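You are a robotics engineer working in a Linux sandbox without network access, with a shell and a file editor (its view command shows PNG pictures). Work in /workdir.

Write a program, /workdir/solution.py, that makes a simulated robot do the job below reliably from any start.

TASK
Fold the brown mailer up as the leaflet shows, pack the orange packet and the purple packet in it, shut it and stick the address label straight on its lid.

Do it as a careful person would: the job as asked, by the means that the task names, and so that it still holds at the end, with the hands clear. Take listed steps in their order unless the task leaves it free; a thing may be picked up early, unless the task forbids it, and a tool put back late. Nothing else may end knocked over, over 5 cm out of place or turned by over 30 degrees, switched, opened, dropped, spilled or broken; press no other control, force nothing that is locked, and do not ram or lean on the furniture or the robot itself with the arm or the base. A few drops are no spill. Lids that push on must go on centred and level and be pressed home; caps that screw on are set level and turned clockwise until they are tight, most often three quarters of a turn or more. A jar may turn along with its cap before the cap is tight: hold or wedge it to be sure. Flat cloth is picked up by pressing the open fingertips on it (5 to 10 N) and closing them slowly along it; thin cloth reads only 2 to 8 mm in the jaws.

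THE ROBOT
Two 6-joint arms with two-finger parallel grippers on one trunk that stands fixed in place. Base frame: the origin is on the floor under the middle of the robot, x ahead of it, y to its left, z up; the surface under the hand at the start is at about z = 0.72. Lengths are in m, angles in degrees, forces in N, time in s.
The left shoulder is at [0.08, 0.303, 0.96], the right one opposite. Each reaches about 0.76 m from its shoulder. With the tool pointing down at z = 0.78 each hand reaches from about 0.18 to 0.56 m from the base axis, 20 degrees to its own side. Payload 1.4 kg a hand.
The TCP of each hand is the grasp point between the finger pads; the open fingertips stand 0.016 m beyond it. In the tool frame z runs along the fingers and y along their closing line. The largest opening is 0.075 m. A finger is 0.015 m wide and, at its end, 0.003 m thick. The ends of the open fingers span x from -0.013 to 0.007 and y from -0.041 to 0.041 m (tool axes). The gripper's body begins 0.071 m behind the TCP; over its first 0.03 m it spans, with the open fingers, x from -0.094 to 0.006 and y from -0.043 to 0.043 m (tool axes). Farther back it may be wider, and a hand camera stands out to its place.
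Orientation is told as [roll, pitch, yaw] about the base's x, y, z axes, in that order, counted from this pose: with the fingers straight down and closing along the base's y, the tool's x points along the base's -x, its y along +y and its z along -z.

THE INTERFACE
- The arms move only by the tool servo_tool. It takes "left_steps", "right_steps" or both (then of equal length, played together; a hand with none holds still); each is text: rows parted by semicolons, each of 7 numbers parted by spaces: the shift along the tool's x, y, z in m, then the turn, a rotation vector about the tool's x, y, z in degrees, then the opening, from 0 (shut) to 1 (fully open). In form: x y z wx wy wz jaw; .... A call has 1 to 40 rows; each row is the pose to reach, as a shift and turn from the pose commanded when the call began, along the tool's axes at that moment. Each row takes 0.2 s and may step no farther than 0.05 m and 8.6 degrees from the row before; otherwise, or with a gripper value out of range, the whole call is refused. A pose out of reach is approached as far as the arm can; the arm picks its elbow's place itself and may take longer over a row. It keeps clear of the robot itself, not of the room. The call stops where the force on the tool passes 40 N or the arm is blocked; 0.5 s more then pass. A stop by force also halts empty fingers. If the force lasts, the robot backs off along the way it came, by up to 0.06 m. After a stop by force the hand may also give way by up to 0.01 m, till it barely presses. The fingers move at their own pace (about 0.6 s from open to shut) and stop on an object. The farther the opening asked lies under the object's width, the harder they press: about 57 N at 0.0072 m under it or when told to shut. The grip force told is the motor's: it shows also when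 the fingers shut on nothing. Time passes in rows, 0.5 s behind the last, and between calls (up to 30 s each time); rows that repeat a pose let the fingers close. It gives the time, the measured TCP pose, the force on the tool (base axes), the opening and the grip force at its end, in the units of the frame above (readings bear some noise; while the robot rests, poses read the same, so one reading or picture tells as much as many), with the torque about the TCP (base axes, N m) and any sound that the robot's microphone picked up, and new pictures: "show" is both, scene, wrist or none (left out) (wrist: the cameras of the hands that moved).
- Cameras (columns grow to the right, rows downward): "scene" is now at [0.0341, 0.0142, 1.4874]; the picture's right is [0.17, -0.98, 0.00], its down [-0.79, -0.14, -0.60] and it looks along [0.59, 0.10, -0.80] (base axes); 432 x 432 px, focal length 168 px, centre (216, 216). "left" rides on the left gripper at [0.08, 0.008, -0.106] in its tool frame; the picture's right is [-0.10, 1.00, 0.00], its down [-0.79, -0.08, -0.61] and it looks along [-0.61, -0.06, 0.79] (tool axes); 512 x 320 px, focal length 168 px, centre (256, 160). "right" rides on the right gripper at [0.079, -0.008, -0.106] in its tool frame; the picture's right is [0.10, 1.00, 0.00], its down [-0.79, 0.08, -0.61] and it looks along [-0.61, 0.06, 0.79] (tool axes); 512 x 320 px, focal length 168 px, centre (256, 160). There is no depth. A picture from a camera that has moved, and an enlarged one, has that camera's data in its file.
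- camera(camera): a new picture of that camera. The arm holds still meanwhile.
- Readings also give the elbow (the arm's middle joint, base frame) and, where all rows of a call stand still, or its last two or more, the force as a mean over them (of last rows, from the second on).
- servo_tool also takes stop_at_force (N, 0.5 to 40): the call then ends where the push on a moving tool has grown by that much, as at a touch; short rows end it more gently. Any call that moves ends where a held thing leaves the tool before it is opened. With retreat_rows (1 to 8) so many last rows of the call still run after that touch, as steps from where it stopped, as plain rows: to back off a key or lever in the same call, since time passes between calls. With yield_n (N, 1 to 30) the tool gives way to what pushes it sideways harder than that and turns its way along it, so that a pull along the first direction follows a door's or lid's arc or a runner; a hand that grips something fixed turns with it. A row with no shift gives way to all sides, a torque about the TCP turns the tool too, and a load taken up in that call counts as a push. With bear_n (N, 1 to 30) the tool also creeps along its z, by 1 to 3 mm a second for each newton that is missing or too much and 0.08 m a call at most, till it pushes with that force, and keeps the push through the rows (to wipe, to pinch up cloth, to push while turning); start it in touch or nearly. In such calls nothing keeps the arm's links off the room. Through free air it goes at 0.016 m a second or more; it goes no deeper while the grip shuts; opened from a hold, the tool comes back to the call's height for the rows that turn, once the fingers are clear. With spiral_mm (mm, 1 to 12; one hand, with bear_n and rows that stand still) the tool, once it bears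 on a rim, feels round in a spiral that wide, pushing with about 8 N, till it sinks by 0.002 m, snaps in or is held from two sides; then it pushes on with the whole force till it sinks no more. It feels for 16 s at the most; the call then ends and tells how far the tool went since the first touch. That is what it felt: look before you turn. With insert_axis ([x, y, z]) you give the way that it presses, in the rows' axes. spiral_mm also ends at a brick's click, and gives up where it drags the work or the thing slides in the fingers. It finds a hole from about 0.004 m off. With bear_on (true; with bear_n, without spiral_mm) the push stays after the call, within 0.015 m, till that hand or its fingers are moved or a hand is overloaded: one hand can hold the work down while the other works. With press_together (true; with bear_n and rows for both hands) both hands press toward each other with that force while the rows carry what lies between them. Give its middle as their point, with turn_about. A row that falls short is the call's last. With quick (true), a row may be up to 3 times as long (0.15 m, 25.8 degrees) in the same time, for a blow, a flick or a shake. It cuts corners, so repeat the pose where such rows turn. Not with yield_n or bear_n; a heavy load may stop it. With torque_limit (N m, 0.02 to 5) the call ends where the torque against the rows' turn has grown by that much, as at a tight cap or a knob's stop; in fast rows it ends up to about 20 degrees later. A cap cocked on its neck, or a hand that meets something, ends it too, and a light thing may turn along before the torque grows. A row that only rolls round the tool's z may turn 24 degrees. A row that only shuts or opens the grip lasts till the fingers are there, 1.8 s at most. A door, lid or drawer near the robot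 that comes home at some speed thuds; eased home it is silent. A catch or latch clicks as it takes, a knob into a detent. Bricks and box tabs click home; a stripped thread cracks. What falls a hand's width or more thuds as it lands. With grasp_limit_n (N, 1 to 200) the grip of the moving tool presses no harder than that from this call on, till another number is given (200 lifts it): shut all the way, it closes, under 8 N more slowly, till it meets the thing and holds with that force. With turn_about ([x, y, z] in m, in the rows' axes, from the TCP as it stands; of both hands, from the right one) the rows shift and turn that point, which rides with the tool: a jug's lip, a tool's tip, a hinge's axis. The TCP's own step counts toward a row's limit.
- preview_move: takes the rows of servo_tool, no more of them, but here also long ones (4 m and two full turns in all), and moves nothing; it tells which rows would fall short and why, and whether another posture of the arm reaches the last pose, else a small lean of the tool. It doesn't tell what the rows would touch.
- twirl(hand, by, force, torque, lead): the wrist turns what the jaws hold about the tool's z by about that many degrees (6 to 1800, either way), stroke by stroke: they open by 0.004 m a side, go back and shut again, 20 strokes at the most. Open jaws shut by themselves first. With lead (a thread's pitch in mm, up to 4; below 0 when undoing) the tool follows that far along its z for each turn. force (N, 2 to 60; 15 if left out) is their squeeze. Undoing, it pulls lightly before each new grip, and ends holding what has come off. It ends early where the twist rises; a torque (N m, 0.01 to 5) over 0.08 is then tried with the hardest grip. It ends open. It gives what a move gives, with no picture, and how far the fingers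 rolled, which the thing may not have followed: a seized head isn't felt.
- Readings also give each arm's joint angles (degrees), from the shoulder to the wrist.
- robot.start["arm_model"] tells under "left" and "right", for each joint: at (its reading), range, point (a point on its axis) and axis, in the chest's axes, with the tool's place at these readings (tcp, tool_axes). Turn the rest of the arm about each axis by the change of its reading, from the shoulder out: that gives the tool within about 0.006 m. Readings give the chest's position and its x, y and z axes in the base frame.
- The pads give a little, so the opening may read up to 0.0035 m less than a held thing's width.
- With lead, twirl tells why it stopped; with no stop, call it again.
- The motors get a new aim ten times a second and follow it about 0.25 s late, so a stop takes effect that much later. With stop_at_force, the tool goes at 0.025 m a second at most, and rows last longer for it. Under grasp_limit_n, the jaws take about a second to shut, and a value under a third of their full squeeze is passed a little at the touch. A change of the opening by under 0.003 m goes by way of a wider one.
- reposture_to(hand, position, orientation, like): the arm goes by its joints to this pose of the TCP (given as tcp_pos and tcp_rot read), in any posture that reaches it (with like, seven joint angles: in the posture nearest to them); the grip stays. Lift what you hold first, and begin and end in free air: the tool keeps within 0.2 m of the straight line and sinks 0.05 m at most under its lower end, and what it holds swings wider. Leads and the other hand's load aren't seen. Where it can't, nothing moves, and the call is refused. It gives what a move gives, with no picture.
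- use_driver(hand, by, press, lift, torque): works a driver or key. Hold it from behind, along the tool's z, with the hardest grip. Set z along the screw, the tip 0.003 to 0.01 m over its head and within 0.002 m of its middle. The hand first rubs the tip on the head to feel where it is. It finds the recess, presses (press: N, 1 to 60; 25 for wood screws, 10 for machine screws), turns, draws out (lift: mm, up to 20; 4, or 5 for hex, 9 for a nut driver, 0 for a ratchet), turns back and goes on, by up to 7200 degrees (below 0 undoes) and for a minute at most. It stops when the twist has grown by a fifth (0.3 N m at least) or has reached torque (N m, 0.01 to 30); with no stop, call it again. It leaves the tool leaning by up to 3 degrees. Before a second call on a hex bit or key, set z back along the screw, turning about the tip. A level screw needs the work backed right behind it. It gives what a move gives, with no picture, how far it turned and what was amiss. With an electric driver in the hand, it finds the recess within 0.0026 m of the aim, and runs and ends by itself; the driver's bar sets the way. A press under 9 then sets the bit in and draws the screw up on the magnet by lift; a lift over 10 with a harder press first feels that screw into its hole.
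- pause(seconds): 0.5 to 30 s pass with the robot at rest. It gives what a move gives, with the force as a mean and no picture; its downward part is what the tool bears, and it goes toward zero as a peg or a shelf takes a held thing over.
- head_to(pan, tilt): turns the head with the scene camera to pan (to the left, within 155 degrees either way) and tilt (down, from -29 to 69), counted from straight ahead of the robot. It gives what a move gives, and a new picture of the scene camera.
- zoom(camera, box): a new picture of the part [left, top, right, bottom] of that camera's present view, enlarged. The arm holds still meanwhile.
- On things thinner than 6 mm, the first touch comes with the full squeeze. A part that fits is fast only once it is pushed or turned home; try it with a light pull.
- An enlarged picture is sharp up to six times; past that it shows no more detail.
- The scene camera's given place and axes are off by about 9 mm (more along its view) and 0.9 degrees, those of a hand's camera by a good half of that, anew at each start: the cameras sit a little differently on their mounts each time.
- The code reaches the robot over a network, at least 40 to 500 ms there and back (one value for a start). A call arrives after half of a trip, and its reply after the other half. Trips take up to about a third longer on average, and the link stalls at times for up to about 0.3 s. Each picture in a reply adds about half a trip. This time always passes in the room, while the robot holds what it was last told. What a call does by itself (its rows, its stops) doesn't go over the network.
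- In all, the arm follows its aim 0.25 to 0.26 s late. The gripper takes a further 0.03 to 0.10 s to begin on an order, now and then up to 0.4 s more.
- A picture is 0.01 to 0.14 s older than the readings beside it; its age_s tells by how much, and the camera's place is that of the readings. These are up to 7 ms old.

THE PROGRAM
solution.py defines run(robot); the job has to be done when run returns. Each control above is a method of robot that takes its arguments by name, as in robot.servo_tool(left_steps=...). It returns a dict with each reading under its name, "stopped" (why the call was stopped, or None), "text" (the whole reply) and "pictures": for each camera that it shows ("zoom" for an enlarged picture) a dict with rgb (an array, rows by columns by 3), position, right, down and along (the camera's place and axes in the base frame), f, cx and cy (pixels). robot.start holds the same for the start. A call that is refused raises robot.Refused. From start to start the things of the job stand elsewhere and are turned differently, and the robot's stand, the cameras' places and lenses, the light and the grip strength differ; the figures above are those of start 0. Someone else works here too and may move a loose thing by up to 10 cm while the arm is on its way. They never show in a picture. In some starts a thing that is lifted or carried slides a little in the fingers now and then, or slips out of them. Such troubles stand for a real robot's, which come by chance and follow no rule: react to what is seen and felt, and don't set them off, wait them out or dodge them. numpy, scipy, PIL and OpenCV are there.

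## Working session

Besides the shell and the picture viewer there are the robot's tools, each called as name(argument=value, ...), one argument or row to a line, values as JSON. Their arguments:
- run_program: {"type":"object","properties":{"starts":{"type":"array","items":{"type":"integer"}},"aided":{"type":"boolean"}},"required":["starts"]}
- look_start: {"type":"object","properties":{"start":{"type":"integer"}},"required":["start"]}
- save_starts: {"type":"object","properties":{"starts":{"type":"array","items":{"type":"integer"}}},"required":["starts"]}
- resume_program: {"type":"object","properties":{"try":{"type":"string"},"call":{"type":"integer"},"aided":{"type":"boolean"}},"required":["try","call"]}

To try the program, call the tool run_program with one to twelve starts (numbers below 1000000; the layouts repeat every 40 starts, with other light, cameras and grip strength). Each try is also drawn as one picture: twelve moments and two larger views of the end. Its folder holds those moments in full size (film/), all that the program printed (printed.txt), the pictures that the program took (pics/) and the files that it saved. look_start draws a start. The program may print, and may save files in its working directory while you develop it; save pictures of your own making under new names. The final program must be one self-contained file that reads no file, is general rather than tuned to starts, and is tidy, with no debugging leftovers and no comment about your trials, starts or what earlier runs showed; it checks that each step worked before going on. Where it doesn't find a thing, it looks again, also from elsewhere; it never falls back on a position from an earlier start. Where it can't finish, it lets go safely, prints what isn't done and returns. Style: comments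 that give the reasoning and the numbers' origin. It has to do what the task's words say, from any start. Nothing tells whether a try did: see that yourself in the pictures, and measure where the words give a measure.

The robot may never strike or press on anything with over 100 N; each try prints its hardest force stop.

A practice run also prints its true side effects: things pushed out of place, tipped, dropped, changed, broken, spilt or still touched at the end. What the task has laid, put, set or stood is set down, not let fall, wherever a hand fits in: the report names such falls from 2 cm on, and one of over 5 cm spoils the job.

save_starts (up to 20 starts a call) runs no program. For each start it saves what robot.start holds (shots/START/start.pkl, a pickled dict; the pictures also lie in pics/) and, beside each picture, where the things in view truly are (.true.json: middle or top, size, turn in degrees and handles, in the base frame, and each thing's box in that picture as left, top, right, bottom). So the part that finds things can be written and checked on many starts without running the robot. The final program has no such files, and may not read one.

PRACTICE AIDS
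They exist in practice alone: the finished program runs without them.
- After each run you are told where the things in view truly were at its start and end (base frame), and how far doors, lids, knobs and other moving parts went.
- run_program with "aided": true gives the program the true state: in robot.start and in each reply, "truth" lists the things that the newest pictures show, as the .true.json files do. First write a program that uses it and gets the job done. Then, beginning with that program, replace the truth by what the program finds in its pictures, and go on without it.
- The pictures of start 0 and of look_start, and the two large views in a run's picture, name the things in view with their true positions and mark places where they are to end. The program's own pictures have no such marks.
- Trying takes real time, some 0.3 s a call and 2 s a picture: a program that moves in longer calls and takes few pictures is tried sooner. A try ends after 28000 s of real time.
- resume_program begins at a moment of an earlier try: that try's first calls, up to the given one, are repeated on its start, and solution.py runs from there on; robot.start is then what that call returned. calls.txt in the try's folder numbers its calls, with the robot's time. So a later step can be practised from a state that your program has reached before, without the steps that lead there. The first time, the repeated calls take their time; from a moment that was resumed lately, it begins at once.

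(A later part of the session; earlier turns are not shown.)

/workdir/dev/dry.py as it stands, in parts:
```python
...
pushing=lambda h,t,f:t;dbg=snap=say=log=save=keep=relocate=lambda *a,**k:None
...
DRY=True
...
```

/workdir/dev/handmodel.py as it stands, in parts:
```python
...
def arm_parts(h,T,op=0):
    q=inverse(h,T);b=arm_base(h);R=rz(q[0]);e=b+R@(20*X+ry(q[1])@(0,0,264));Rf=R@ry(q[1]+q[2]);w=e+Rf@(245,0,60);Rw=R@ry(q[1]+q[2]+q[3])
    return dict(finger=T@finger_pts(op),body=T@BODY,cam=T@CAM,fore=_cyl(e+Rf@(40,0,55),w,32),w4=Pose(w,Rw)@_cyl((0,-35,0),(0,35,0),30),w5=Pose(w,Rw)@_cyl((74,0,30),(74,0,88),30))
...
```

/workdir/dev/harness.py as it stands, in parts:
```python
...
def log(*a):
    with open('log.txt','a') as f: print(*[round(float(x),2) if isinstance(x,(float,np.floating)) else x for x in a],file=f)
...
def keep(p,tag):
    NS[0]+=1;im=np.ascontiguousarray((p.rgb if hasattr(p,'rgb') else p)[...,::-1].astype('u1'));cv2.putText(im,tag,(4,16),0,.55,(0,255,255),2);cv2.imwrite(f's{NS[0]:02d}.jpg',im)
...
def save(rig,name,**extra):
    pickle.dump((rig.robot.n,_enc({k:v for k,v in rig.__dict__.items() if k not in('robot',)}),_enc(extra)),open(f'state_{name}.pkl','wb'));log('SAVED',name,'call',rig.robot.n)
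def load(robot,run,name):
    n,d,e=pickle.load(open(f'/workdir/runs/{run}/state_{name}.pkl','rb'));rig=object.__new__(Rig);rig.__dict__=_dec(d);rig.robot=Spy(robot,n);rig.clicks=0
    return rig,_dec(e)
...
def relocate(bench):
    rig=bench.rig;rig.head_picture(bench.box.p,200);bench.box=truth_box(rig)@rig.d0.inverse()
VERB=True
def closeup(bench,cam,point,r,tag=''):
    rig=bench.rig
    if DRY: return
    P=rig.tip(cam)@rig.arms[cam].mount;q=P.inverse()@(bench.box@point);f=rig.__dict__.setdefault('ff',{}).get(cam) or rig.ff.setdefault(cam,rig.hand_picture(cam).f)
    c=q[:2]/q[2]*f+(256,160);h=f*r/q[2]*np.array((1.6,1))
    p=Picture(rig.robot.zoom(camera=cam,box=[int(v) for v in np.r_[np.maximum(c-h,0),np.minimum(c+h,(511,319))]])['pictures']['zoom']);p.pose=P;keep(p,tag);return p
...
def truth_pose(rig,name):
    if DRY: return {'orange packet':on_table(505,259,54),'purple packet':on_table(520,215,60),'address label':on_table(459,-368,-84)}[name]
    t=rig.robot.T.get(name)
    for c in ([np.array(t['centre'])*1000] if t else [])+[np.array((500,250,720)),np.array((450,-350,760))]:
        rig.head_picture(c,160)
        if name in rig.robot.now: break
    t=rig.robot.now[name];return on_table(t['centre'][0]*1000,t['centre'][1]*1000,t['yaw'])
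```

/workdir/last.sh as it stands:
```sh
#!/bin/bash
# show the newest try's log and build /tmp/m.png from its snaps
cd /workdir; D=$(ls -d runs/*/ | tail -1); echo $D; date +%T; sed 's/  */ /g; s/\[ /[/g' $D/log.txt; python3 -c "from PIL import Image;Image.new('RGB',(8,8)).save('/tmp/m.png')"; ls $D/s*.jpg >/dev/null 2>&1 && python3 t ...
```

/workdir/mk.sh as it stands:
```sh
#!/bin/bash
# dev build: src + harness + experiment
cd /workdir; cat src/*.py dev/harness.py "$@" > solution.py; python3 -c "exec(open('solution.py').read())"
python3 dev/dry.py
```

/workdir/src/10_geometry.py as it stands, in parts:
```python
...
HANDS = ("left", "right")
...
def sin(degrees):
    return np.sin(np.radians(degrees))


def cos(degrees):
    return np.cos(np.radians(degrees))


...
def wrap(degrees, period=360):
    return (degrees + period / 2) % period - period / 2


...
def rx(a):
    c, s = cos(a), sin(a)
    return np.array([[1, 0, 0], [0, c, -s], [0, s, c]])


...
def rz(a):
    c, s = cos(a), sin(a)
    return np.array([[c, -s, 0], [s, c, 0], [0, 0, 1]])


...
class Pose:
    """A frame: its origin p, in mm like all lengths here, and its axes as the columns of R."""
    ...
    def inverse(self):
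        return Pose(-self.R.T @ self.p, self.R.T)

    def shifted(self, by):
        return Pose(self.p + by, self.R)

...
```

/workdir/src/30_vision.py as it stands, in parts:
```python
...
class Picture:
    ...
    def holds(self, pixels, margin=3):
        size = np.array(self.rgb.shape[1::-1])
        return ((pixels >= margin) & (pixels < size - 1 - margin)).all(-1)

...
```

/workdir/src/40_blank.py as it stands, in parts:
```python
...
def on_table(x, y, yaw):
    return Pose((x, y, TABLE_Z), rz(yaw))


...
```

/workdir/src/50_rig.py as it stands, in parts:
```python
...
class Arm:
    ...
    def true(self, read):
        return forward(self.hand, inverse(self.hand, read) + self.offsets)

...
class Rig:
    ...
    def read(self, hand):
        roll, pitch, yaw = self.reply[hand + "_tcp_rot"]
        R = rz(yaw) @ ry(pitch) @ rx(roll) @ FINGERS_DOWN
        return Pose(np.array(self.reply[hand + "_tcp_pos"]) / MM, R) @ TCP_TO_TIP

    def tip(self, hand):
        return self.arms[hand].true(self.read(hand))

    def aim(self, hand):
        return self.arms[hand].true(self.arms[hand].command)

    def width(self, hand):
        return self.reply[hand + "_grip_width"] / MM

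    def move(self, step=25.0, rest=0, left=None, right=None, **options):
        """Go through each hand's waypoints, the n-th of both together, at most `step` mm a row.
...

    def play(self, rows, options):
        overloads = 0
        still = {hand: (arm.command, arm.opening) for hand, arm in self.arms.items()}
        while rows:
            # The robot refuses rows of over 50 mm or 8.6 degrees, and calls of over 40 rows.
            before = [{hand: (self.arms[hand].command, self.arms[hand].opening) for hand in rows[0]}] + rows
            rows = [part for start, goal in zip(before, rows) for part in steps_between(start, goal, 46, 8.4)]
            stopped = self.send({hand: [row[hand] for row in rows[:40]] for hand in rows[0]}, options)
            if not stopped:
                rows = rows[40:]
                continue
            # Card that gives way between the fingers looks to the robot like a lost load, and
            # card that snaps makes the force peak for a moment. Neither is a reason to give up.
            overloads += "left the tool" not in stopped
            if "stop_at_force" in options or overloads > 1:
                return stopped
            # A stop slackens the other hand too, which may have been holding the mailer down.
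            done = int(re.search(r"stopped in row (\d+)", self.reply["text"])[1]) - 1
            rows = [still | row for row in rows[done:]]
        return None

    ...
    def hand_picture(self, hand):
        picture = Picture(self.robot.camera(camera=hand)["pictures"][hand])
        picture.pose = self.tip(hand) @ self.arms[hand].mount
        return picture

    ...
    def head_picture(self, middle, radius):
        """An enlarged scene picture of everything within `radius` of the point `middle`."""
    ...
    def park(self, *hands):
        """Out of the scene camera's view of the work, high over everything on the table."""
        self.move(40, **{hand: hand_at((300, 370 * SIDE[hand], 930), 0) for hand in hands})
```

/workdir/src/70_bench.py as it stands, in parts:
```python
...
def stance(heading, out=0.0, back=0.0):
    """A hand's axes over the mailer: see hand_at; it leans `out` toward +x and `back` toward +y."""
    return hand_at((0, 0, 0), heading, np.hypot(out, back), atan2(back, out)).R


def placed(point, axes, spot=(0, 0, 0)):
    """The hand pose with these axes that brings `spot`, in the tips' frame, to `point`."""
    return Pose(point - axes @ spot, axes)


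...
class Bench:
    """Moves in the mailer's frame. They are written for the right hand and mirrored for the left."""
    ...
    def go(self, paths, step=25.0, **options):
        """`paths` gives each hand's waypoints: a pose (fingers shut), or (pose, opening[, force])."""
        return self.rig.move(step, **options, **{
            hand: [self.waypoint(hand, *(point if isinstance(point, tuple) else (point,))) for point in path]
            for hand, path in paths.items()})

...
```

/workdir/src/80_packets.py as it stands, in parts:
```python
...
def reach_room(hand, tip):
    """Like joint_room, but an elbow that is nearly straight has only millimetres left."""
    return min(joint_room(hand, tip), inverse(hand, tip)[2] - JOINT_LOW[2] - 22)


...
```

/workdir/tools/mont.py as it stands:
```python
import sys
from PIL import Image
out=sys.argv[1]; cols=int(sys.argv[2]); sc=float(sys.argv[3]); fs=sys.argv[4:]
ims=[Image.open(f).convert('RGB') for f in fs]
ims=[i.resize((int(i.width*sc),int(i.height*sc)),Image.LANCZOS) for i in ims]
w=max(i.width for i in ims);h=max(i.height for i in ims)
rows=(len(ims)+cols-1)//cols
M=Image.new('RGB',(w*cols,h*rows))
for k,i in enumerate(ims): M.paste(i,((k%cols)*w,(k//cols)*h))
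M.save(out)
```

View /tmp/m.png

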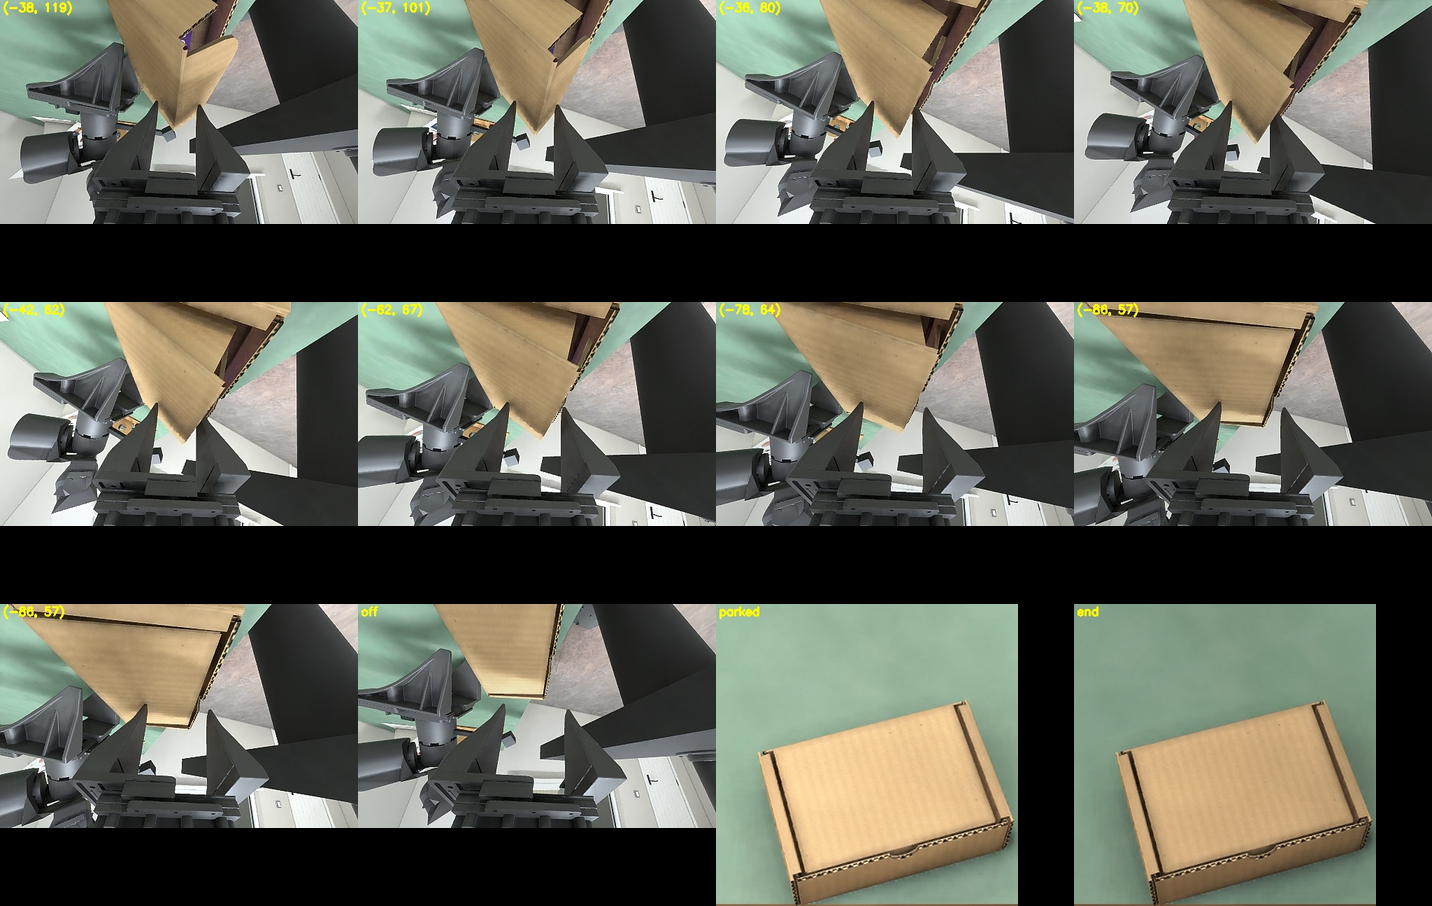

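```bash
cd /workdir
python3 - <<'EOF'
import json
for t in json.load(open('/workdir/shots/1/pics/000_scene.true.json')) if isinstance(json.load(open('/workdir/shots/1/pics/000_scene.true.json')),list) else json.load(open('/workdir/shots/1/pics/000_scene.true.json'))['things']:
    if 'label' in t['name']: print(t)
EOF
cat > dev/e2.py <<'EOF'


def main(robot):
    global VERB;VERB=False
    rig,e=load(robot,'092_start1','shut');bench=Bench(rig,e['B'])
    L=truth_pose(rig,'address label');fb=Bench(rig,L)
    if not DRY: keep(rig.head_picture(L@(0,30,60),110),'top')
    for p,s in (((-60,-10,70),stance(180,0,0)),((-10,-60,60),stance(90,0,-20)),((30,-70,60),stance(150,15,-10))):
        if s[0,0]>.99: p=(90,-10,25)
        fb.go({'right':[(Pose(p,s).shifted(120*Z),75),(Pose(p,s),75)]})
        if not DRY: keep(rig.hand_picture('right'),'');closeup(fb,'right',np.array((0,0,75)),45)
        fb.go({'right':[(Pose(p,s).shifted(120*Z),75)]})
EOF
sed -i 's/p=(90,-10,25)/p=(115,-10,60)/' dev/e2.py
./mk.sh dev/e2.py
```

```text
{'name': 'address label', 'centre': [0.459, -0.368, 0.795], 'size': [0.06, 0.07, 0.0], 'yaw': -84.0, 'tilt': 0, 'foot_top_z': [0.795, 0.796], 'box': [274, 232, 292, 247]}
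{'right': (5, 'joint', 5, 12)} main:fb.go({'right':[(Pose(p,s).shifted(120*Z),75),(Pose(p,s),75)]})
{'right': (5, 'joint', 5, 0)} main:fb.go({'right':[(Pose(p,s).shifted(120*Z),75)]})
dry done
```

resume_program(
  try="092_start1",
  call=447,
  aided=true,
)

```text
start 1: the program ran to its end; ended at 981 s after 16 calls; force stops 0; side effects: none; picture: runs/093_start1/film.png
truly, at the start (base frame, m): brown mailer middle [0.414, -0.024, 0.721], turned -91.0 degrees; orange packet middle [0.505, 0.259, 0.728], turned 54.0 degrees; brown mailer inside top [0.418, -0.024, 0.723], turned -91.0 degrees; purple packet middle [0.601, 0.2, 0.728], turned 85.0 degrees; address label middle [0.459, -0.368, 0.795], turned -84.0 degrees; brown mailer right front ear middle [0.333, -0.125, 0.721], turned to -0.0 degrees (shut 90.0, open 0.0); pin cap middle [0.38, 0.535, 0.738], turned -47.0 degrees; brown mailer right wall top middle [0.412, -0.166, 0.721], turned to 0.0 degrees (shut 90.0, open 0.0); brown mailer right outer wall middle [0.412, -0.135, 0.721], turned to -0.0 degrees (shut 90.0, open 0.0); brown mailer right inner wall middle [0.411, -0.196, 0.721], turned to 0.0 degrees (shut 90.0, open 0.0); brown mailer front wall middle [0.334, -0.023, 0.721], turned to 0.0 degrees (shut 90.0, open 0.0); wooden hub middle [0.39, 0.615, 0.746], turned -118.0 degrees; axle cap middle [0.445, 0.534, 0.742], turned 81.0 degrees; brown mailer right back ear middle [0.491, -0.128, 0.721], turned to 0.0 degrees (shut 90.0, open 0.0); bobbin cradle middle [0.465, 0.58, 0.73], turned -90.0 degrees; brown mailer back wall middle [0.494, -0.025, 0.721], turned to -0.0 degrees (shut 90.0, open 0.0)
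truly, at the end (base frame, m): brown mailer middle [0.367, -0.011, 0.721], turned -74.0 degrees; orange packet middle [0.369, -0.011, 0.731], turned -75.0 degrees; brown mailer inside top [0.371, -0.01, 0.723], turned -74.0 degrees; purple packet middle [0.369, -0.017, 0.747], turned 107.0 degrees; address label middle [0.459, -0.368, 0.795], turned -84.0 degrees; label feeder middle [0.507, -0.363, 0.757], turned -84.0 degrees; axle cap middle [0.445, 0.534, 0.742], turned 81.0 degrees; side guide middle [0.45, -0.66, 0.728], turned -90.0 degrees; wooden hub middle [0.39, 0.615, 0.746], turned -118.0 degrees; die spring middle [0.36, -0.684, 0.73], turned -90.0 degrees; brown mailer right wall top middle [0.389, -0.088, 0.777], turned to 82.8 degrees (shut 90.0, open 0.0); bobbin cradle middle [0.465, 0.58, 0.73], turned -90.0 degrees; brown mailer left wall top middle [0.345, 0.066, 0.777], turned to 80.2 degrees (shut 90.0, open 0.0); brown mailer right outer wall middle [0.39, -0.092, 0.749], turned to 89.5 degrees (shut 90.0, open 0.0); brown mailer left outer wall middle [0.344, 0.069, 0.749], turned to 89.6 degrees (shut 90.0, open 0.0); side guide middle [0.45, -0.71, 0.728], turned -90.0 degrees
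truly, parts that move: brown mailer right front ear turns from 90 (shut) to 0 (open) degrees: -0 at the start, -0 to 89.4 on the way, 89.4 at the end; brown mailer right wall top turns from 90 (shut) to 0 (open) degrees: 0 at the start, 0 to 82.8 on the way, 82.8 at the end; brown mailer right outer wall turns from 90 (shut) to 0 (open) degrees: -0 at the start, -0 to 89.5 on the way, 89.5 at the end; brown mailer right inner wall turns from 90 (shut) to 0 (open) degrees: 0 at the start, 0 to 96.4 on the way, 96.4 at the end; brown mailer front wall turns from 90 (shut) to 0 (open) degrees: 0 at the start, 0 to 88.3 on the way, 88.3 at the end; brown mailer right back ear turns from 90 (shut) to 0 (open) degrees: 0 at the start, 0 to 0 on the way, 0 at the end; brown mailer back wall turns from 90 (shut) to 0 (open) degrees: -0 at the start, -0 to 89.4 on the way, 89.4 at the end; brown mailer tuck flap turns from 90 (shut) to 0 (open) degrees: 70.5 at the start, 70.4 to 123.1 on the way, 86.1 at the end
```

```bash
cd /workdir && ./last.sh 3 1
```

```text
runs/093_start1/
22:21:48sed: can't read runs/093_start1//log.txt: No such file or directory
```

View /tmp/m.png

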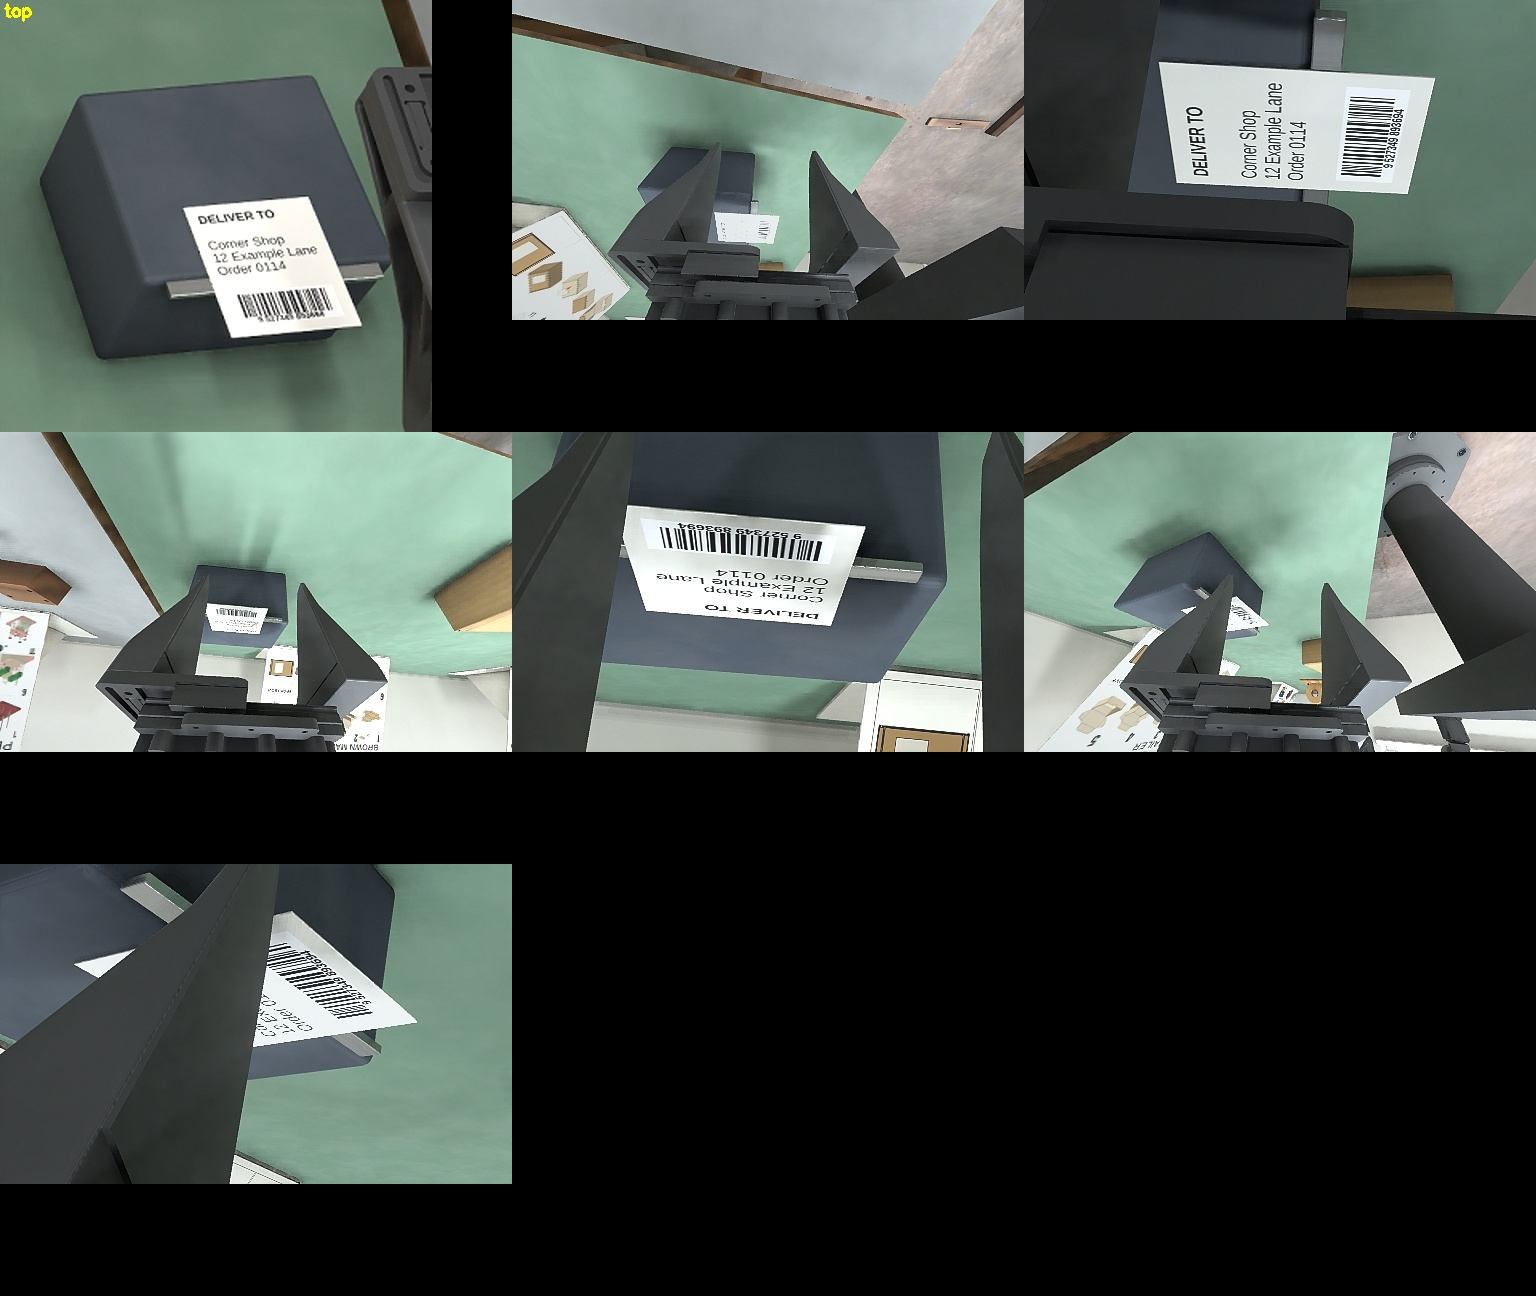

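```bash
cd /workdir && cat dev/lib.py && cat > /tmp/lab.py <<'EOF'
exec(open('/workdir/dev/lib.py').read());exec(open('/workdir/dev/handmodel.py').read())
import json
def truth(s):
    T={}
    for c in('scene','left','right'):
        j=json.load(open(f'/workdir/shots/{s}/pics/000_{c}.true.json'));j=j if isinstance(j,list) else j['things']
        T.update({t['name']:t for t in j})
    return T
def grip(b,f,flip):
    # tool z along +y, tool y vertical
    R=np.array([[flip,0,0],[0,0,1],[0,-flip,0.]])
    return Pose((0,-22,75),rx(-b)@rz(f)@R)
def room(h,T):
    a=np.vstack(list(arm_parts(h,T,20).values()))
    return min(reach_room(h,T),np.linalg.norm(np.maximum(0,np.c_[a[:,0]-166,abs(a[:,2]-802)-53]),axis=1).min(),a[:,2].min()-720)
rows=[]
for s in range(40):
    t=truth(s)['address label'];L=on_table(t['centre'][0]*1000,t['centre'][1]*1000,t['yaw']);o=''
    for b in(25,40,55):
        r=max((min(room(h,L@grip(b,f,fl)),20)-abs(f)/100,h[0],f,fl) for h in HANDS for f in range(-90,91,15) for fl in(1,-1) if f*fl>=-30)
        o+=f' | {r[0]:4.0f} {r[1]} {r[2]:3d} {r[3]:2d}'
    rows.append((L.p[0],f'{s:2d} {L.p[0]:.0f} {L.p[1]:.0f} {t["yaw"]:4.0f}'+o))
for r in sorted(rows): print(r[1])
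for b in(25,40,55):
  for h in HANDS:
    print(b,h,[(f,round(room(h,on_table(370,20,-90)@Pose((20,0,-17))@grip(b,f,1 if f>=0 else -1)))) for f in range(-90,91,30)])
EOF
python3 /tmp/lab.py
```

```text
import glob,pickle,json,sys,time
for _f in sorted(glob.glob('/workdir/src/*.py')): exec(compile(open(_f).read(),_f,'exec'))
np.set_printoptions(precision=1,suppress=True,linewidth=170)
17 292 -333  -57 |    0 r   0 -1 |   17 r  30 -1 |   20 r   0 -1
25 332 -317  -61 |    0 r   0 -1 |   20 r  30 -1 |   20 r   0 -1
24 338 -422  -67 |    0 r   0 -1 |   20 r  15 -1 |   20 r   0 -1
11 343 -269 -105 |   17 l -75 -1 |   20 r -15  1 |   20 r -15  1
18 343 -341  -67 |    2 r -90 -1 |   20 r  15 -1 |   20 r   0 -1
 5 346 -329  -65 |    2 r -90 -1 |   20 r  15 -1 |   20 r   0 -1
33 360 -419  -95 |    4 r -60 -1 |   20 r  15 -1 |   20 r   0 -1
 2 361 -400  -65 |   15 r  30 -1 |   20 r   0 -1 |   20 r   0 -1
27 371 -349  -81 |   15 l -90 -1 |   20 r  15 -1 |   20 r   0 -1
 0 372 -267  -81 |   14 r  30 -1 |   20 r  30 -1 |   20 r  15 -1
32 379 -369  -84 |   19 r  30 -1 |   20 r  15 -1 |   20 r   0 -1
15 383 -289 -116 |   20 r -15  1 |   20 r   0  1 |   20 r   0  1
29 391 -297  -75 |   20 r  30 -1 |   20 r  15 -1 |   20 r   0 -1
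10 399 -322  -67 |   20 r  15 -1 |   20 r   0 -1 |   20 r   0 -1
35 402 -418  -79 |   20 r   0 -1 |   20 r   0 -1 |   20 r   0 -1
23 406 -289  -93 |   20 r -30  1 |   20 r  30 -1 |   20 r   0  1
 7 411 -373 -103 |   20 r -30  1 |   20 r  30 -1 |   20 r   0  1
 9 429 -280 -101 |   20 r -15  1 |   20 r -15  1 |   20 r   0  1
12 440 -312  -61 |   20 r   0 -1 |   20 r   0 -1 |   20 r   0 -1
28 443 -290 -108 |   20 r -15  1 |   20 r   0  1 |   20 r   0  1
37 448 -366 -100 |   20 r  30 -1 |   20 r  15 -1 |   20 r   0  1
 1 459 -368  -84 |   20 r  15 -1 |   20 r   0 -1 |   20 r   0 -1
34 462 -234  -81 |   20 r  30 -1 |   20 r   0  1 |   20 r   0  1
21 463 -273  -94 |   20 r -15  1 |   20 r   0  1 |   20 r   0  1
19 464 -233  -91 |   20 r -15  1 |   20 r   0  1 |   20 r   0  1
 3 468 -420  -90 |   20 r  15 -1 |   20 r   0 -1 |   20 r   0 -1
31 468 -475  -66 |   20 r   0 -1 |   20 r   0 -1 |   20 r   0 -1
38 471 -259  -56 |   20 r   0 -1 |   20 r   0 -1 |   20 r   0 -1
16 491 -339  -67 |   20 r   0 -1 |   20 r   0 -1 |   20 r   0 -1
 6 495 -254  -83 |   20 r  30 -1 |   20 r   0  1 |   20 r   0  1
13 508 -332  -69 |   20 r   0 -1 |   20 r   0 -1 |   20 r   0 -1
14 515 -308  -69 |   20 r   0 -1 |   20 r   0 -1 |   20 r   0 -1
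39 548 -329 -114 |   20 r   0  1 |   20 r   0  1 |   20 r   0  1
 4 551 -284  -58 |   20 r   0 -1 |   20 r   0 -1 |   20 r   0 -1
20 555 -336 -105 |   20 r   0  1 |   20 r   0  1 |   20 r   0  1
 8 558 -336  -88 |   20 r   0 -1 |   20 r   0  1 |   20 r   0  1
26 558 -204 -104 |   20 r   0  1 |   20 r   0  1 |   20 r   0  1
22 569 -327  -63 |   20 r   0 -1 |   20 r   0 -1 |   20 r   0 -1
30 570 -250  -84 |   20 r   0  1 |   20 r   0  1 |   20 r   0  1
36 570 -181  -98 |   20 r   0  1 |   20 r   0  1 |   20 r   0  1
25 left [(-90, -32), (-60, -23), (-30, 0), (0, -13), (30, -43), (60, -49), (90, -63)]
25 right [(-90, -63), (-60, -49), (-30, -43), (0, 0), (30, 0), (60, -23), (90, -32)]
40 left [(-90, -30), (-60, -3), (-30, 28), (0, -20), (30, -61), (60, -44), (90, -64)]
40 right [(-90, -64), (-60, -44), (-30, -61), (0, 28), (30, 28), (60, -3), (90, -30)]
55 left [(-90, -36), (-60, 18), (-30, 36), (0, -21), (30, -51), (60, -45), (90, -65)]
55 right [(-90, -65), (-60, -45), (-30, -51), (0, 50), (30, 36), (60, 18), (90, -36)]
```

```bash
cd /workdir && cat > src/88_label.py <<'EOF'
# --------------------------------------------------------------- the label
# Its frame stands on the table under its middle; it is fed out toward -y.

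FEEDER_HEIGHT = 75.0
LABEL_PITCH = 48


def label_axes(flip, pitch=LABEL_PITCH):
    """Fingers one above the other, pointing along +y and down; `flip` chooses the camera's side."""
    return rx(-pitch) @ np.array([[flip, 0, 0], [0, 0, 1], [0, -flip, 0]])


def take_label(rig, hand, label, flip):
    def under_edge(angle, opening):
        """The lower pad under the label's free end, which stands 21 mm out, bending it up by `angle`."""
        edge = np.array((0, -14 - 21 * cos(angle), FEEDER_HEIGHT + 21 * sin(angle)))
        return label @ placed(edge, label_axes(flip), (0, flip * opening / 2, -14)), opening

    fb = Bench(rig, label)
    start, back = under_edge(0, 36)[0], -label.R[:, 1]
    rig.move(25, **{hand: [(start.shifted(22 * back + 70 * Z), 36), start.shifted(22 * back)]})
    rig.move(6, **{hand: start.shifted(4 * back)})
    ldbg(fb, "under", hand)
    rig.move(6, **{hand: [under_edge(a, 36) for a in (0, 25, LABEL_PITCH)]})
    ldbg(fb, "bent", hand)
    rig.move(6, rest=3, **{hand: under_edge(LABEL_PITCH, 0)})
    ldbg(fb, "shut", hand)
    grip = under_edge(LABEL_PITCH, 0)[0]
    for y, z in ((5, 15), (12, 30), (15, 50), (15, 80)):
        rig.move(5, **{hand: grip.shifted(z * Z - y * back)})
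        ldbg(fb, f"{z}", hand)


EOF
cat >> dev/harness.py <<'EOF'
def ldbg(b,tag,hand,cam=None):
    if DRY: return
    rig=b.rig;cam=cam or hand;T=b.box.inverse()@rig.tip(hand)
    closeup(b,cam,T@(0,0,15),50,tag) if cam!='scene' else keep(rig.head_picture(b.box@(0,0,58),100),tag)
    t=rig.robot.now.get('address label');s=''
    if t: s=f"L{b.box.inverse()@(np.array(t['centre'])*1000)} y{wrap(t['yaw']-b.box.yaw):.0f} t{t['tilt']} z{t['foot_top_z']}"
    log(f"#{rig.robot.n} {tag} {s} |{T.p} e{(b.box.R.T@(rig.tip(hand).p-rig.aim(hand).p)).round()} w{rig.width(hand):.1f}")
EOF
cat > dev/e2.py <<'EOF'


def main(robot):
    global VERB;VERB=False
    rig,e=load(robot,'092_start1','shut');bench=Bench(rig,e['B']);relocate(bench)
    L=truth_pose(rig,'address label')
    take_label(rig,'right',L,-1)
    save(rig,'label',B=bench.box)
EOF
./mk.sh dev/e2.py
```

```text
dry done
```

resume_program(
  try="092_start1",
  call=447,
  aided=true,
)

```text
start 1: the program ran to its end; ended at 980 s after 18 calls; force stops 0; side effects: ord label is still touched; picture: runs/094_start1/film.png
truly, at the start (base frame, m): brown mailer middle [0.414, -0.024, 0.721], turned -91.0 degrees; orange packet middle [0.505, 0.259, 0.728], turned 54.0 degrees; brown mailer inside top [0.418, -0.024, 0.723], turned -91.0 degrees; purple packet middle [0.601, 0.2, 0.728], turned 85.0 degrees; address label middle [0.459, -0.368, 0.795], turned -84.0 degrees; brown mailer right front ear middle [0.333, -0.125, 0.721], turned to -0.0 degrees (shut 90.0, open 0.0); pin cap middle [0.38, 0.535, 0.738], turned -47.0 degrees; brown mailer right wall top middle [0.412, -0.166, 0.721], turned to 0.0 degrees (shut 90.0, open 0.0); brown mailer right outer wall middle [0.412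, -0.135, 0.721], turned to -0.0 degrees (shut 90.0, open 0.0); brown mailer right inner wall middle [0.411, -0.196, 0.721], turned to 0.0 degrees (shut 90.0, open 0.0); brown mailer front wall middle [0.334, -0.023, 0.721], turned to 0.0 degrees (shut 90.0, open 0.0); wooden hub middle [0.39, 0.615, 0.746], turned -118.0 degrees; axle cap middle [0.445, 0.534, 0.742], turned 81.0 degrees; brown mailer right back ear middle [0.491, -0.128, 0.721], turned to 0.0 degrees (shut 90.0, open 0.0); bobbin cradle middle [0.465, 0.58, 0.73], turned -90.0 degrees; brown mailer back wall middle [0.494, -0.025, 0.721], turned to -0.0 degrees (shut 90.0, open 0.0)
truly, at the end (base frame, m): address label middle [0.47, -0.367, 0.864], turned -83.0 degrees; label feeder middle [0.507, -0.363, 0.757], turned -84.0 degrees; pin cap middle [0.38, 0.535, 0.738], turned -47.0 degrees; axle cap middle [0.445, 0.534, 0.742], turned 81.0 degrees; brown mailer right wall top middle [0.389, -0.088, 0.777], turned to 82.8 degrees (shut 90.0, open 0.0); brown mailer right front ear middle [0.36, -0.097, 0.748], turned to 89.4 degrees (shut 90.0, open 0.0); brown mailer right inner wall middle [0.388, -0.085, 0.75], turned to 96.4 degrees (shut 90.0, open 0.0); wooden hub middle [0.39, 0.615, 0.746], turned -118.0 degrees; side guide middle [0.45, -0.66, 0.728], turned -90.0 degrees; bobbin cradle middle [0.465, 0.58, 0.73], turned -90.0 degrees; brown mailer left wall top middle [0.345, 0.066, 0.777], turned to 80.2 degrees (shut 90.0, open 0.0); brown mailer left outer wall middle [0.344, 0.069, 0.749], turned to 89.6 degrees (shut 90.0, open 0.0); paper bobbin middle [0.52, 0.61, 0.777], turned -118.0 degrees; die spring middle [0.36, -0.684, 0.73], turned -90.0 degrees; brown mailer lid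 middle [0.369, -0.011, 0.774], turned to 93.2 degrees (shut 90.0, open 0.0); side guide middle [0.45, -0.71, 0.728], turned -90.0 degrees
truly, parts that move: brown mailer right front ear turns from 90 (shut) to 0 (open) degrees: -0 at the start, -0 to 89.4 on the way, 89.4 at the end; brown mailer right wall top turns from 90 (shut) to 0 (open) degrees: 0 at the start, 0 to 82.8 on the way, 82.8 at the end; brown mailer right outer wall turns from 90 (shut) to 0 (open) degrees: -0 at the start, -0 to 89.5 on the way, 89.5 at the end; brown mailer right inner wall turns from 90 (shut) to 0 (open) degrees: 0 at the start, 0 to 96.4 on the way, 96.4 at the end; brown mailer front wall turns from 90 (shut) to 0 (open) degrees: 0 at the start, 0 to 88.3 on the way, 88.3 at the end; brown mailer right back ear turns from 90 (shut) to 0 (open) degrees: 0 at the start, 0 to 0 on the way, 0 at the end; brown mailer back wall turns from 90 (shut) to 0 (open) degrees: -0 at the start, -0 to -0 on the way, -0 at the end; brown mailer left wall top turns from 90 (shut) to 0 (open) degrees: 80.2 at the start, 80.2 to 80.2 on the way, 80.2 at the end
```

```bash
cd /workdir && ./last.sh 4 .75
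```

```text
runs/094_start1/
22:24:04
#453 under L[0. 0. 75.] y0 t0 z[0.795, 0.796] |[3. -22.1 80.1] e[3. -6. 3.] w35.6
#455 bent L[0.2 2. 82. ] y0 t0 z[0.795, 0.809] |[2.7 -15.6 90.3] e[3. -10. -2.] w35.7
#457 shut L[0.4 4. 84. ] y1 t0 z[0.795, 0.813] |[2.3 -25. 82.9] e[2. -6. 3.] w0.2
#459 15 L[1.7 6.9 91. ] y1 t25 z[0.795, 0.827] |[2.3 -20. 96.9] e[2. -6. 2.] w0.2
#461 30 L[1. 9.9 98. ] y1 t40 z[0.795, 0.841] |[1.4 -12.6 111.2] e[1. -6. 1.] w0.2
#463 50 L[1. 9.9 114. ] y1 t51 z[0.806, 0.861] |[1.8 -8. 130.9] e[2. -4. 1.] w0.2
#465 80 L[0.2 11. 144. ] y1 t51 z[0.837, 0.892] |[1.5 -7. 160.9] e[1. -3. 1.] w0.2
SAVED label call 465
```

View /tmp/m.png

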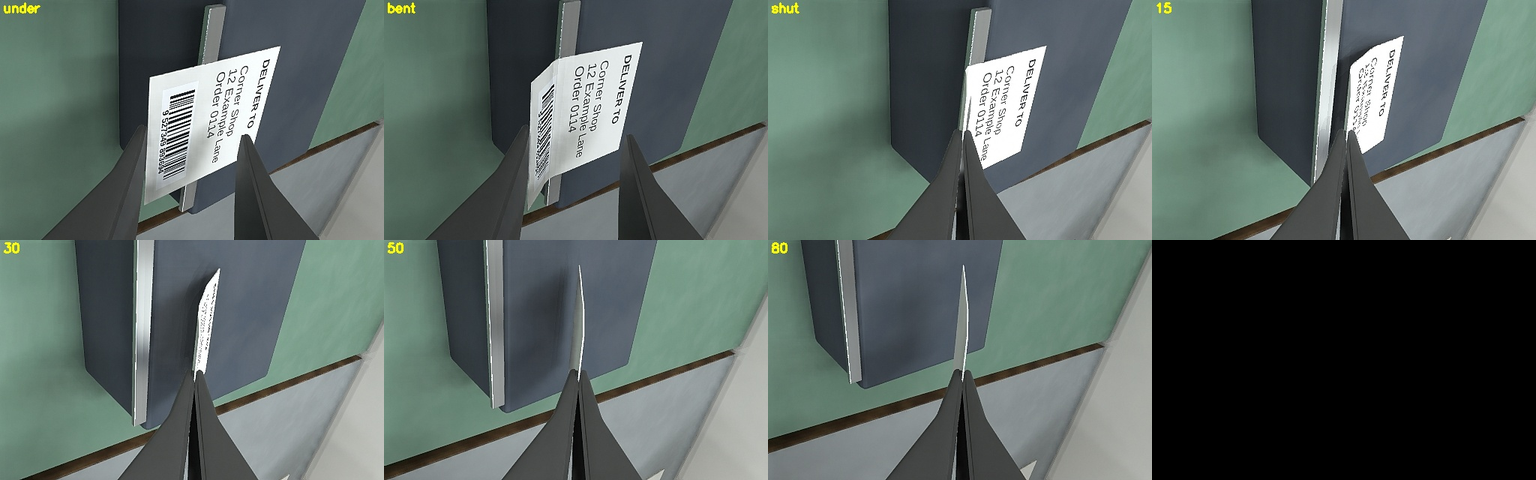

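```bash
cd /workdir && python3 - <<'EOF'
s=open('src/50_rig.py').read()
s=s.replace('''    def play(self''','''    def settle(self, hand, pose, opening, within=1.5):
        """Friction stops the joints short. Aim beyond `pose` by what is missing until the tips are there."""
        aim = pose
        for _ in range(4):
            self.move(8, **{hand: (aim, opening)})
            lag = pose.p - self.tip(hand).p
            if np.linalg.norm(lag) < within:
                break
            aim = aim.shifted(0.8 * lag)

    def play(self''')
open('src/50_rig.py','w').write(s)
EOF
cat >> src/88_label.py <<'EOF'
LID_HEIGHT = 55.5


def stick_label(rig, hand, place, flip):
    """`place` is where the label's frame is to end."""
    def holding(y, z, pitch=LABEL_PITCH, opening=0.0, finger=1):
        return place @ placed((0, y, LID_HEIGHT + z), label_axes(flip, pitch), (0, finger * flip * opening / 2, 0))

    fb = Bench(rig, place)
    rig.move(25, **{hand: holding(-2, 90)})
    rig.settle(hand, holding(-2, 53), 0)
    ldbg(fb, "over", hand);ldbg(fb, "over", hand, "scene")
    for y, z in ((-2, 42), (-7, 27), (-14, 14), (-20, 4)):
        rig.settle(hand, holding(y, z), 0)
        ldbg(fb, f"{z}", hand)
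    rig.move(8, **{hand: [(holding(-20, 4, pitch, w), w) for pitch, w in ((60, 10), (80, 20), (95, 20))]})
    ldbg(fb, "up", hand)
    rig.move(5, **{hand: [(pushing(hand, holding(0, 0, 100, w, -1), -6 * Z), w) for w in (20, 20, 20)]})
    ldbg(fb, "pin", hand)
    rig.move(5, **{hand: [(pushing(hand, holding(0, 0, 100, w, -1), -6 * Z), w) for w in (30, 40, 50, 60)]})
    ldbg(fb, "open", hand)
    rig.move(10, **{hand: (holding(0, 40, 100, 60, -1), 60)})
    ldbg(fb, "off", hand)


EOF
cat > dev/e2.py <<'EOF'


def main(robot):
    global VERB;VERB=False
    rig,e=load(robot,'094_start1','label');bench=Bench(rig,e['B'])
    stick_label(rig,'right',bench.box@Pose((18,2,0)),-1)
    rig.park('right');ldbg(bench,'end','right','scene')
    save(rig,'stuck',B=bench.box)
EOF
./mk.sh dev/e2.py
```

```text
{'right': (5, 'joint', 5, 0)} settle:self.move(8, **{hand: (aim, opening)})
{'right': (4, 'joint', 5, 0)} settle:self.move(8, **{hand: (aim, opening)})
{'right': (4, 'joint', 5, 0)} settle:self.move(8, **{hand: (aim, opening)})
{'right': (3, 'joint', 5, 0)} stick_label:rig.move(8, **{hand: [(holding(-20, 4, pitch, w), w) for pitch, w in (
dry done
```

resume_program(
  try="094_start1",
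  call=465,
  aided=true,
)

```text
start 1: the program ran to its end; ended at 1017 s after 32 calls; force stops 0; side effects: none; picture: runs/095_start1/film.png
truly, at the start (base frame, m): brown mailer middle [0.414, -0.024, 0.721], turned -91.0 degrees; orange packet middle [0.505, 0.259, 0.728], turned 54.0 degrees; brown mailer inside top [0.418, -0.024, 0.723], turned -91.0 degrees; purple packet middle [0.601, 0.2, 0.728], turned 85.0 degrees; address label middle [0.459, -0.368, 0.795], turned -84.0 degrees; brown mailer right front ear middle [0.333, -0.125, 0.721], turned to -0.0 degrees (shut 90.0, open 0.0); pin cap middle [0.38, 0.535, 0.738], turned -47.0 degrees; brown mailer right wall top middle [0.412, -0.166, 0.721], turned to 0.0 degrees (shut 90.0, open 0.0); brown mailer right outer wall middle [0.412, -0.135, 0.721], turned to -0.0 degrees (shut 90.0, open 0.0); brown mailer right inner wall middle [0.411, -0.196, 0.721], turned to 0.0 degrees (shut 90.0, open 0.0); brown mailer front wall middle [0.334, -0.023, 0.721], turned to 0.0 degrees (shut 90.0, open 0.0); wooden hub middle [0.39, 0.615, 0.746], turned -118.0 degrees; axle cap middle [0.445, 0.534, 0.742], turned 81.0 degrees; brown mailer right back ear middle [0.491, -0.128, 0.721], turned to 0.0 degrees (shut 90.0, open 0.0); bobbin cradle middle [0.465, 0.58, 0.73], turned -90.0 degrees; brown mailer back wall middle [0.494, -0.025, 0.721], turned to -0.0 degrees (shut 90.0, open 0.0)
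truly, at the end (base frame, m): brown mailer middle [0.364, -0.01, 0.721], turned -75.0 degrees; address label middle [0.388, -0.03, 0.777], turned -74.0 degrees; pin cap middle [0.38, 0.535, 0.738], turned -47.0 degrees; label feeder middle [0.507, -0.363, 0.757], turned -84.0 degrees; axle cap middle [0.445, 0.534, 0.742], turned 81.0 degrees; wooden hub middle [0.39, 0.615, 0.746], turned -118.0 degrees; brown mailer right wall top middle [0.386, -0.087, 0.777], turned to 82.9 degrees (shut 90.0, open 0.0); brown mailer right front ear middle [0.356, -0.095, 0.748], turned to 89.4 degrees (shut 90.0, open 0.0); bobbin cradle middle [0.465, 0.58, 0.73], turned -90.0 degrees; brown mailer right outer wall middle [0.386, -0.091, 0.749], turned to 89.5 degrees (shut 90.0, open 0.0); brown mailer left wall top middle [0.343, 0.067, 0.777], turned to 80.2 degrees (shut 90.0, open 0.0); brown mailer right inner wall middle [0.385, -0.084, 0.75], turned to 96.3 degrees (shut 90.0, open 0.0); brown mailer right lid wing middle [0.386, -0.076, 0.754], turned to 96.4 degrees (shut 90.0, open 0.0); brown mailer left outer wall middle [0.342, 0.071, 0.749], turned to 89.5 degrees (shut 90.0, open 0.0); paper bobbin middle [0.52, 0.61, 0.777], turned -118.0 degrees; brown mailer left inner wall middle [0.344, 0.064, 0.751], turned to 98.9 degrees (shut 90.0, open 0.0)
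truly, parts that move: brown mailer right front ear turns from 90 (shut) to 0 (open) degrees: -0 at the start, -0 to 89.4 on the way, 89.4 at the end; brown mailer right wall top turns from 90 (shut) to 0 (open) degrees: 0 at the start, 0 to 82.9 on the way, 82.9 at the end; brown mailer right outer wall turns from 90 (shut) to 0 (open) degrees: -0 at the start, -0 to 89.5 on the way, 89.5 at the end; brown mailer right inner wall turns from 90 (shut) to 0 (open) degrees: 0 at the start, 0 to 96.4 on the way, 96.3 at the end; brown mailer front wall turns from 90 (shut) to 0 (open) degrees: 0 at the start, 0 to 88.3 on the way, 88.2 at the end; brown mailer right back ear turns from 90 (shut) to 0 (open) degrees: 0 at the start, 0 to 89.4 on the way, 89.4 at the end; brown mailer back wall turns from 90 (shut) to 0 (open) degrees: -0 at the start, -0 to 89.6 on the way, 88 at the end; brown mailer left wall top turns from 90 (shut) to 0 (open) degrees: 80.2 at the start, 80.2 to 80.2 on the way, 80.2 at the end
```

```bash
cd /workdir && ./last.sh 4 .75
```

```text
runs/095_start1/
22:26:29
#470 over L[-1. 14.1 87. ] y1 t52 z[0.779, 0.835] |[0. -1.4 108.5] e[2. -3. -5.] w0.2
#471 over L[-1. 14.1 87. ] y1 t52 z[0.779, 0.835] |[0. -1.4 108.5] e[2. -3. -5.] w0.2
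#474 42 L[-0.6 19.1 81. ] y1 t39 z[0.778, 0.823] |[0.2 -1.6 96.4] e[1. -3. -4.] w0.2
#478 27 L[0.8 16.7 73. ] y1 t29 z[0.778, 0.809] |[0.4 -7.2 82.3] e[2. -4. -6.] w0.2
#482 14 L[1.3 11.3 65. ] y1 t3 z[0.776, 0.794] |[-0.3 -14.9 68.4] e[2. -2. -4.] w0.2
#487 4 L[-0. 13.8 64. ] y1 t3 z[0.776, 0.793] |[-1.4 -15.7 64.5] e[-5. 19. 20.] w0.2
#489 up L[1.1 10.3 57. ] y0 t3 z[0.775, 0.778] |[2.7 -14.9 55.3] e[3. -5. -3.] w20.2
#491 pin L[1.1 10.3 57. ] y0 t3 z[0.775, 0.778] |[2.2 -15.4 54.7] e[-2. -6. 4.] w19.8
#493 open L[1.3 11.3 57. ] y0 t3 z[0.775, 0.778] |[1.5 -33.8 58.8] e[-2. -5. 4.] w60.0
#495 off L[1.3 11.3 57. ] y0 t3 z[0.775, 0.778] |[2.4 -33.1 94.3] e[2. -4. -6.] w60.1
#497 end L[19.3 13.3 57. ] y0 t3 z[0.775, 0.778] |[322.2 -164.9 214.9] e[-1. -1. 5.] w60.1
SAVED stuck call 497
```

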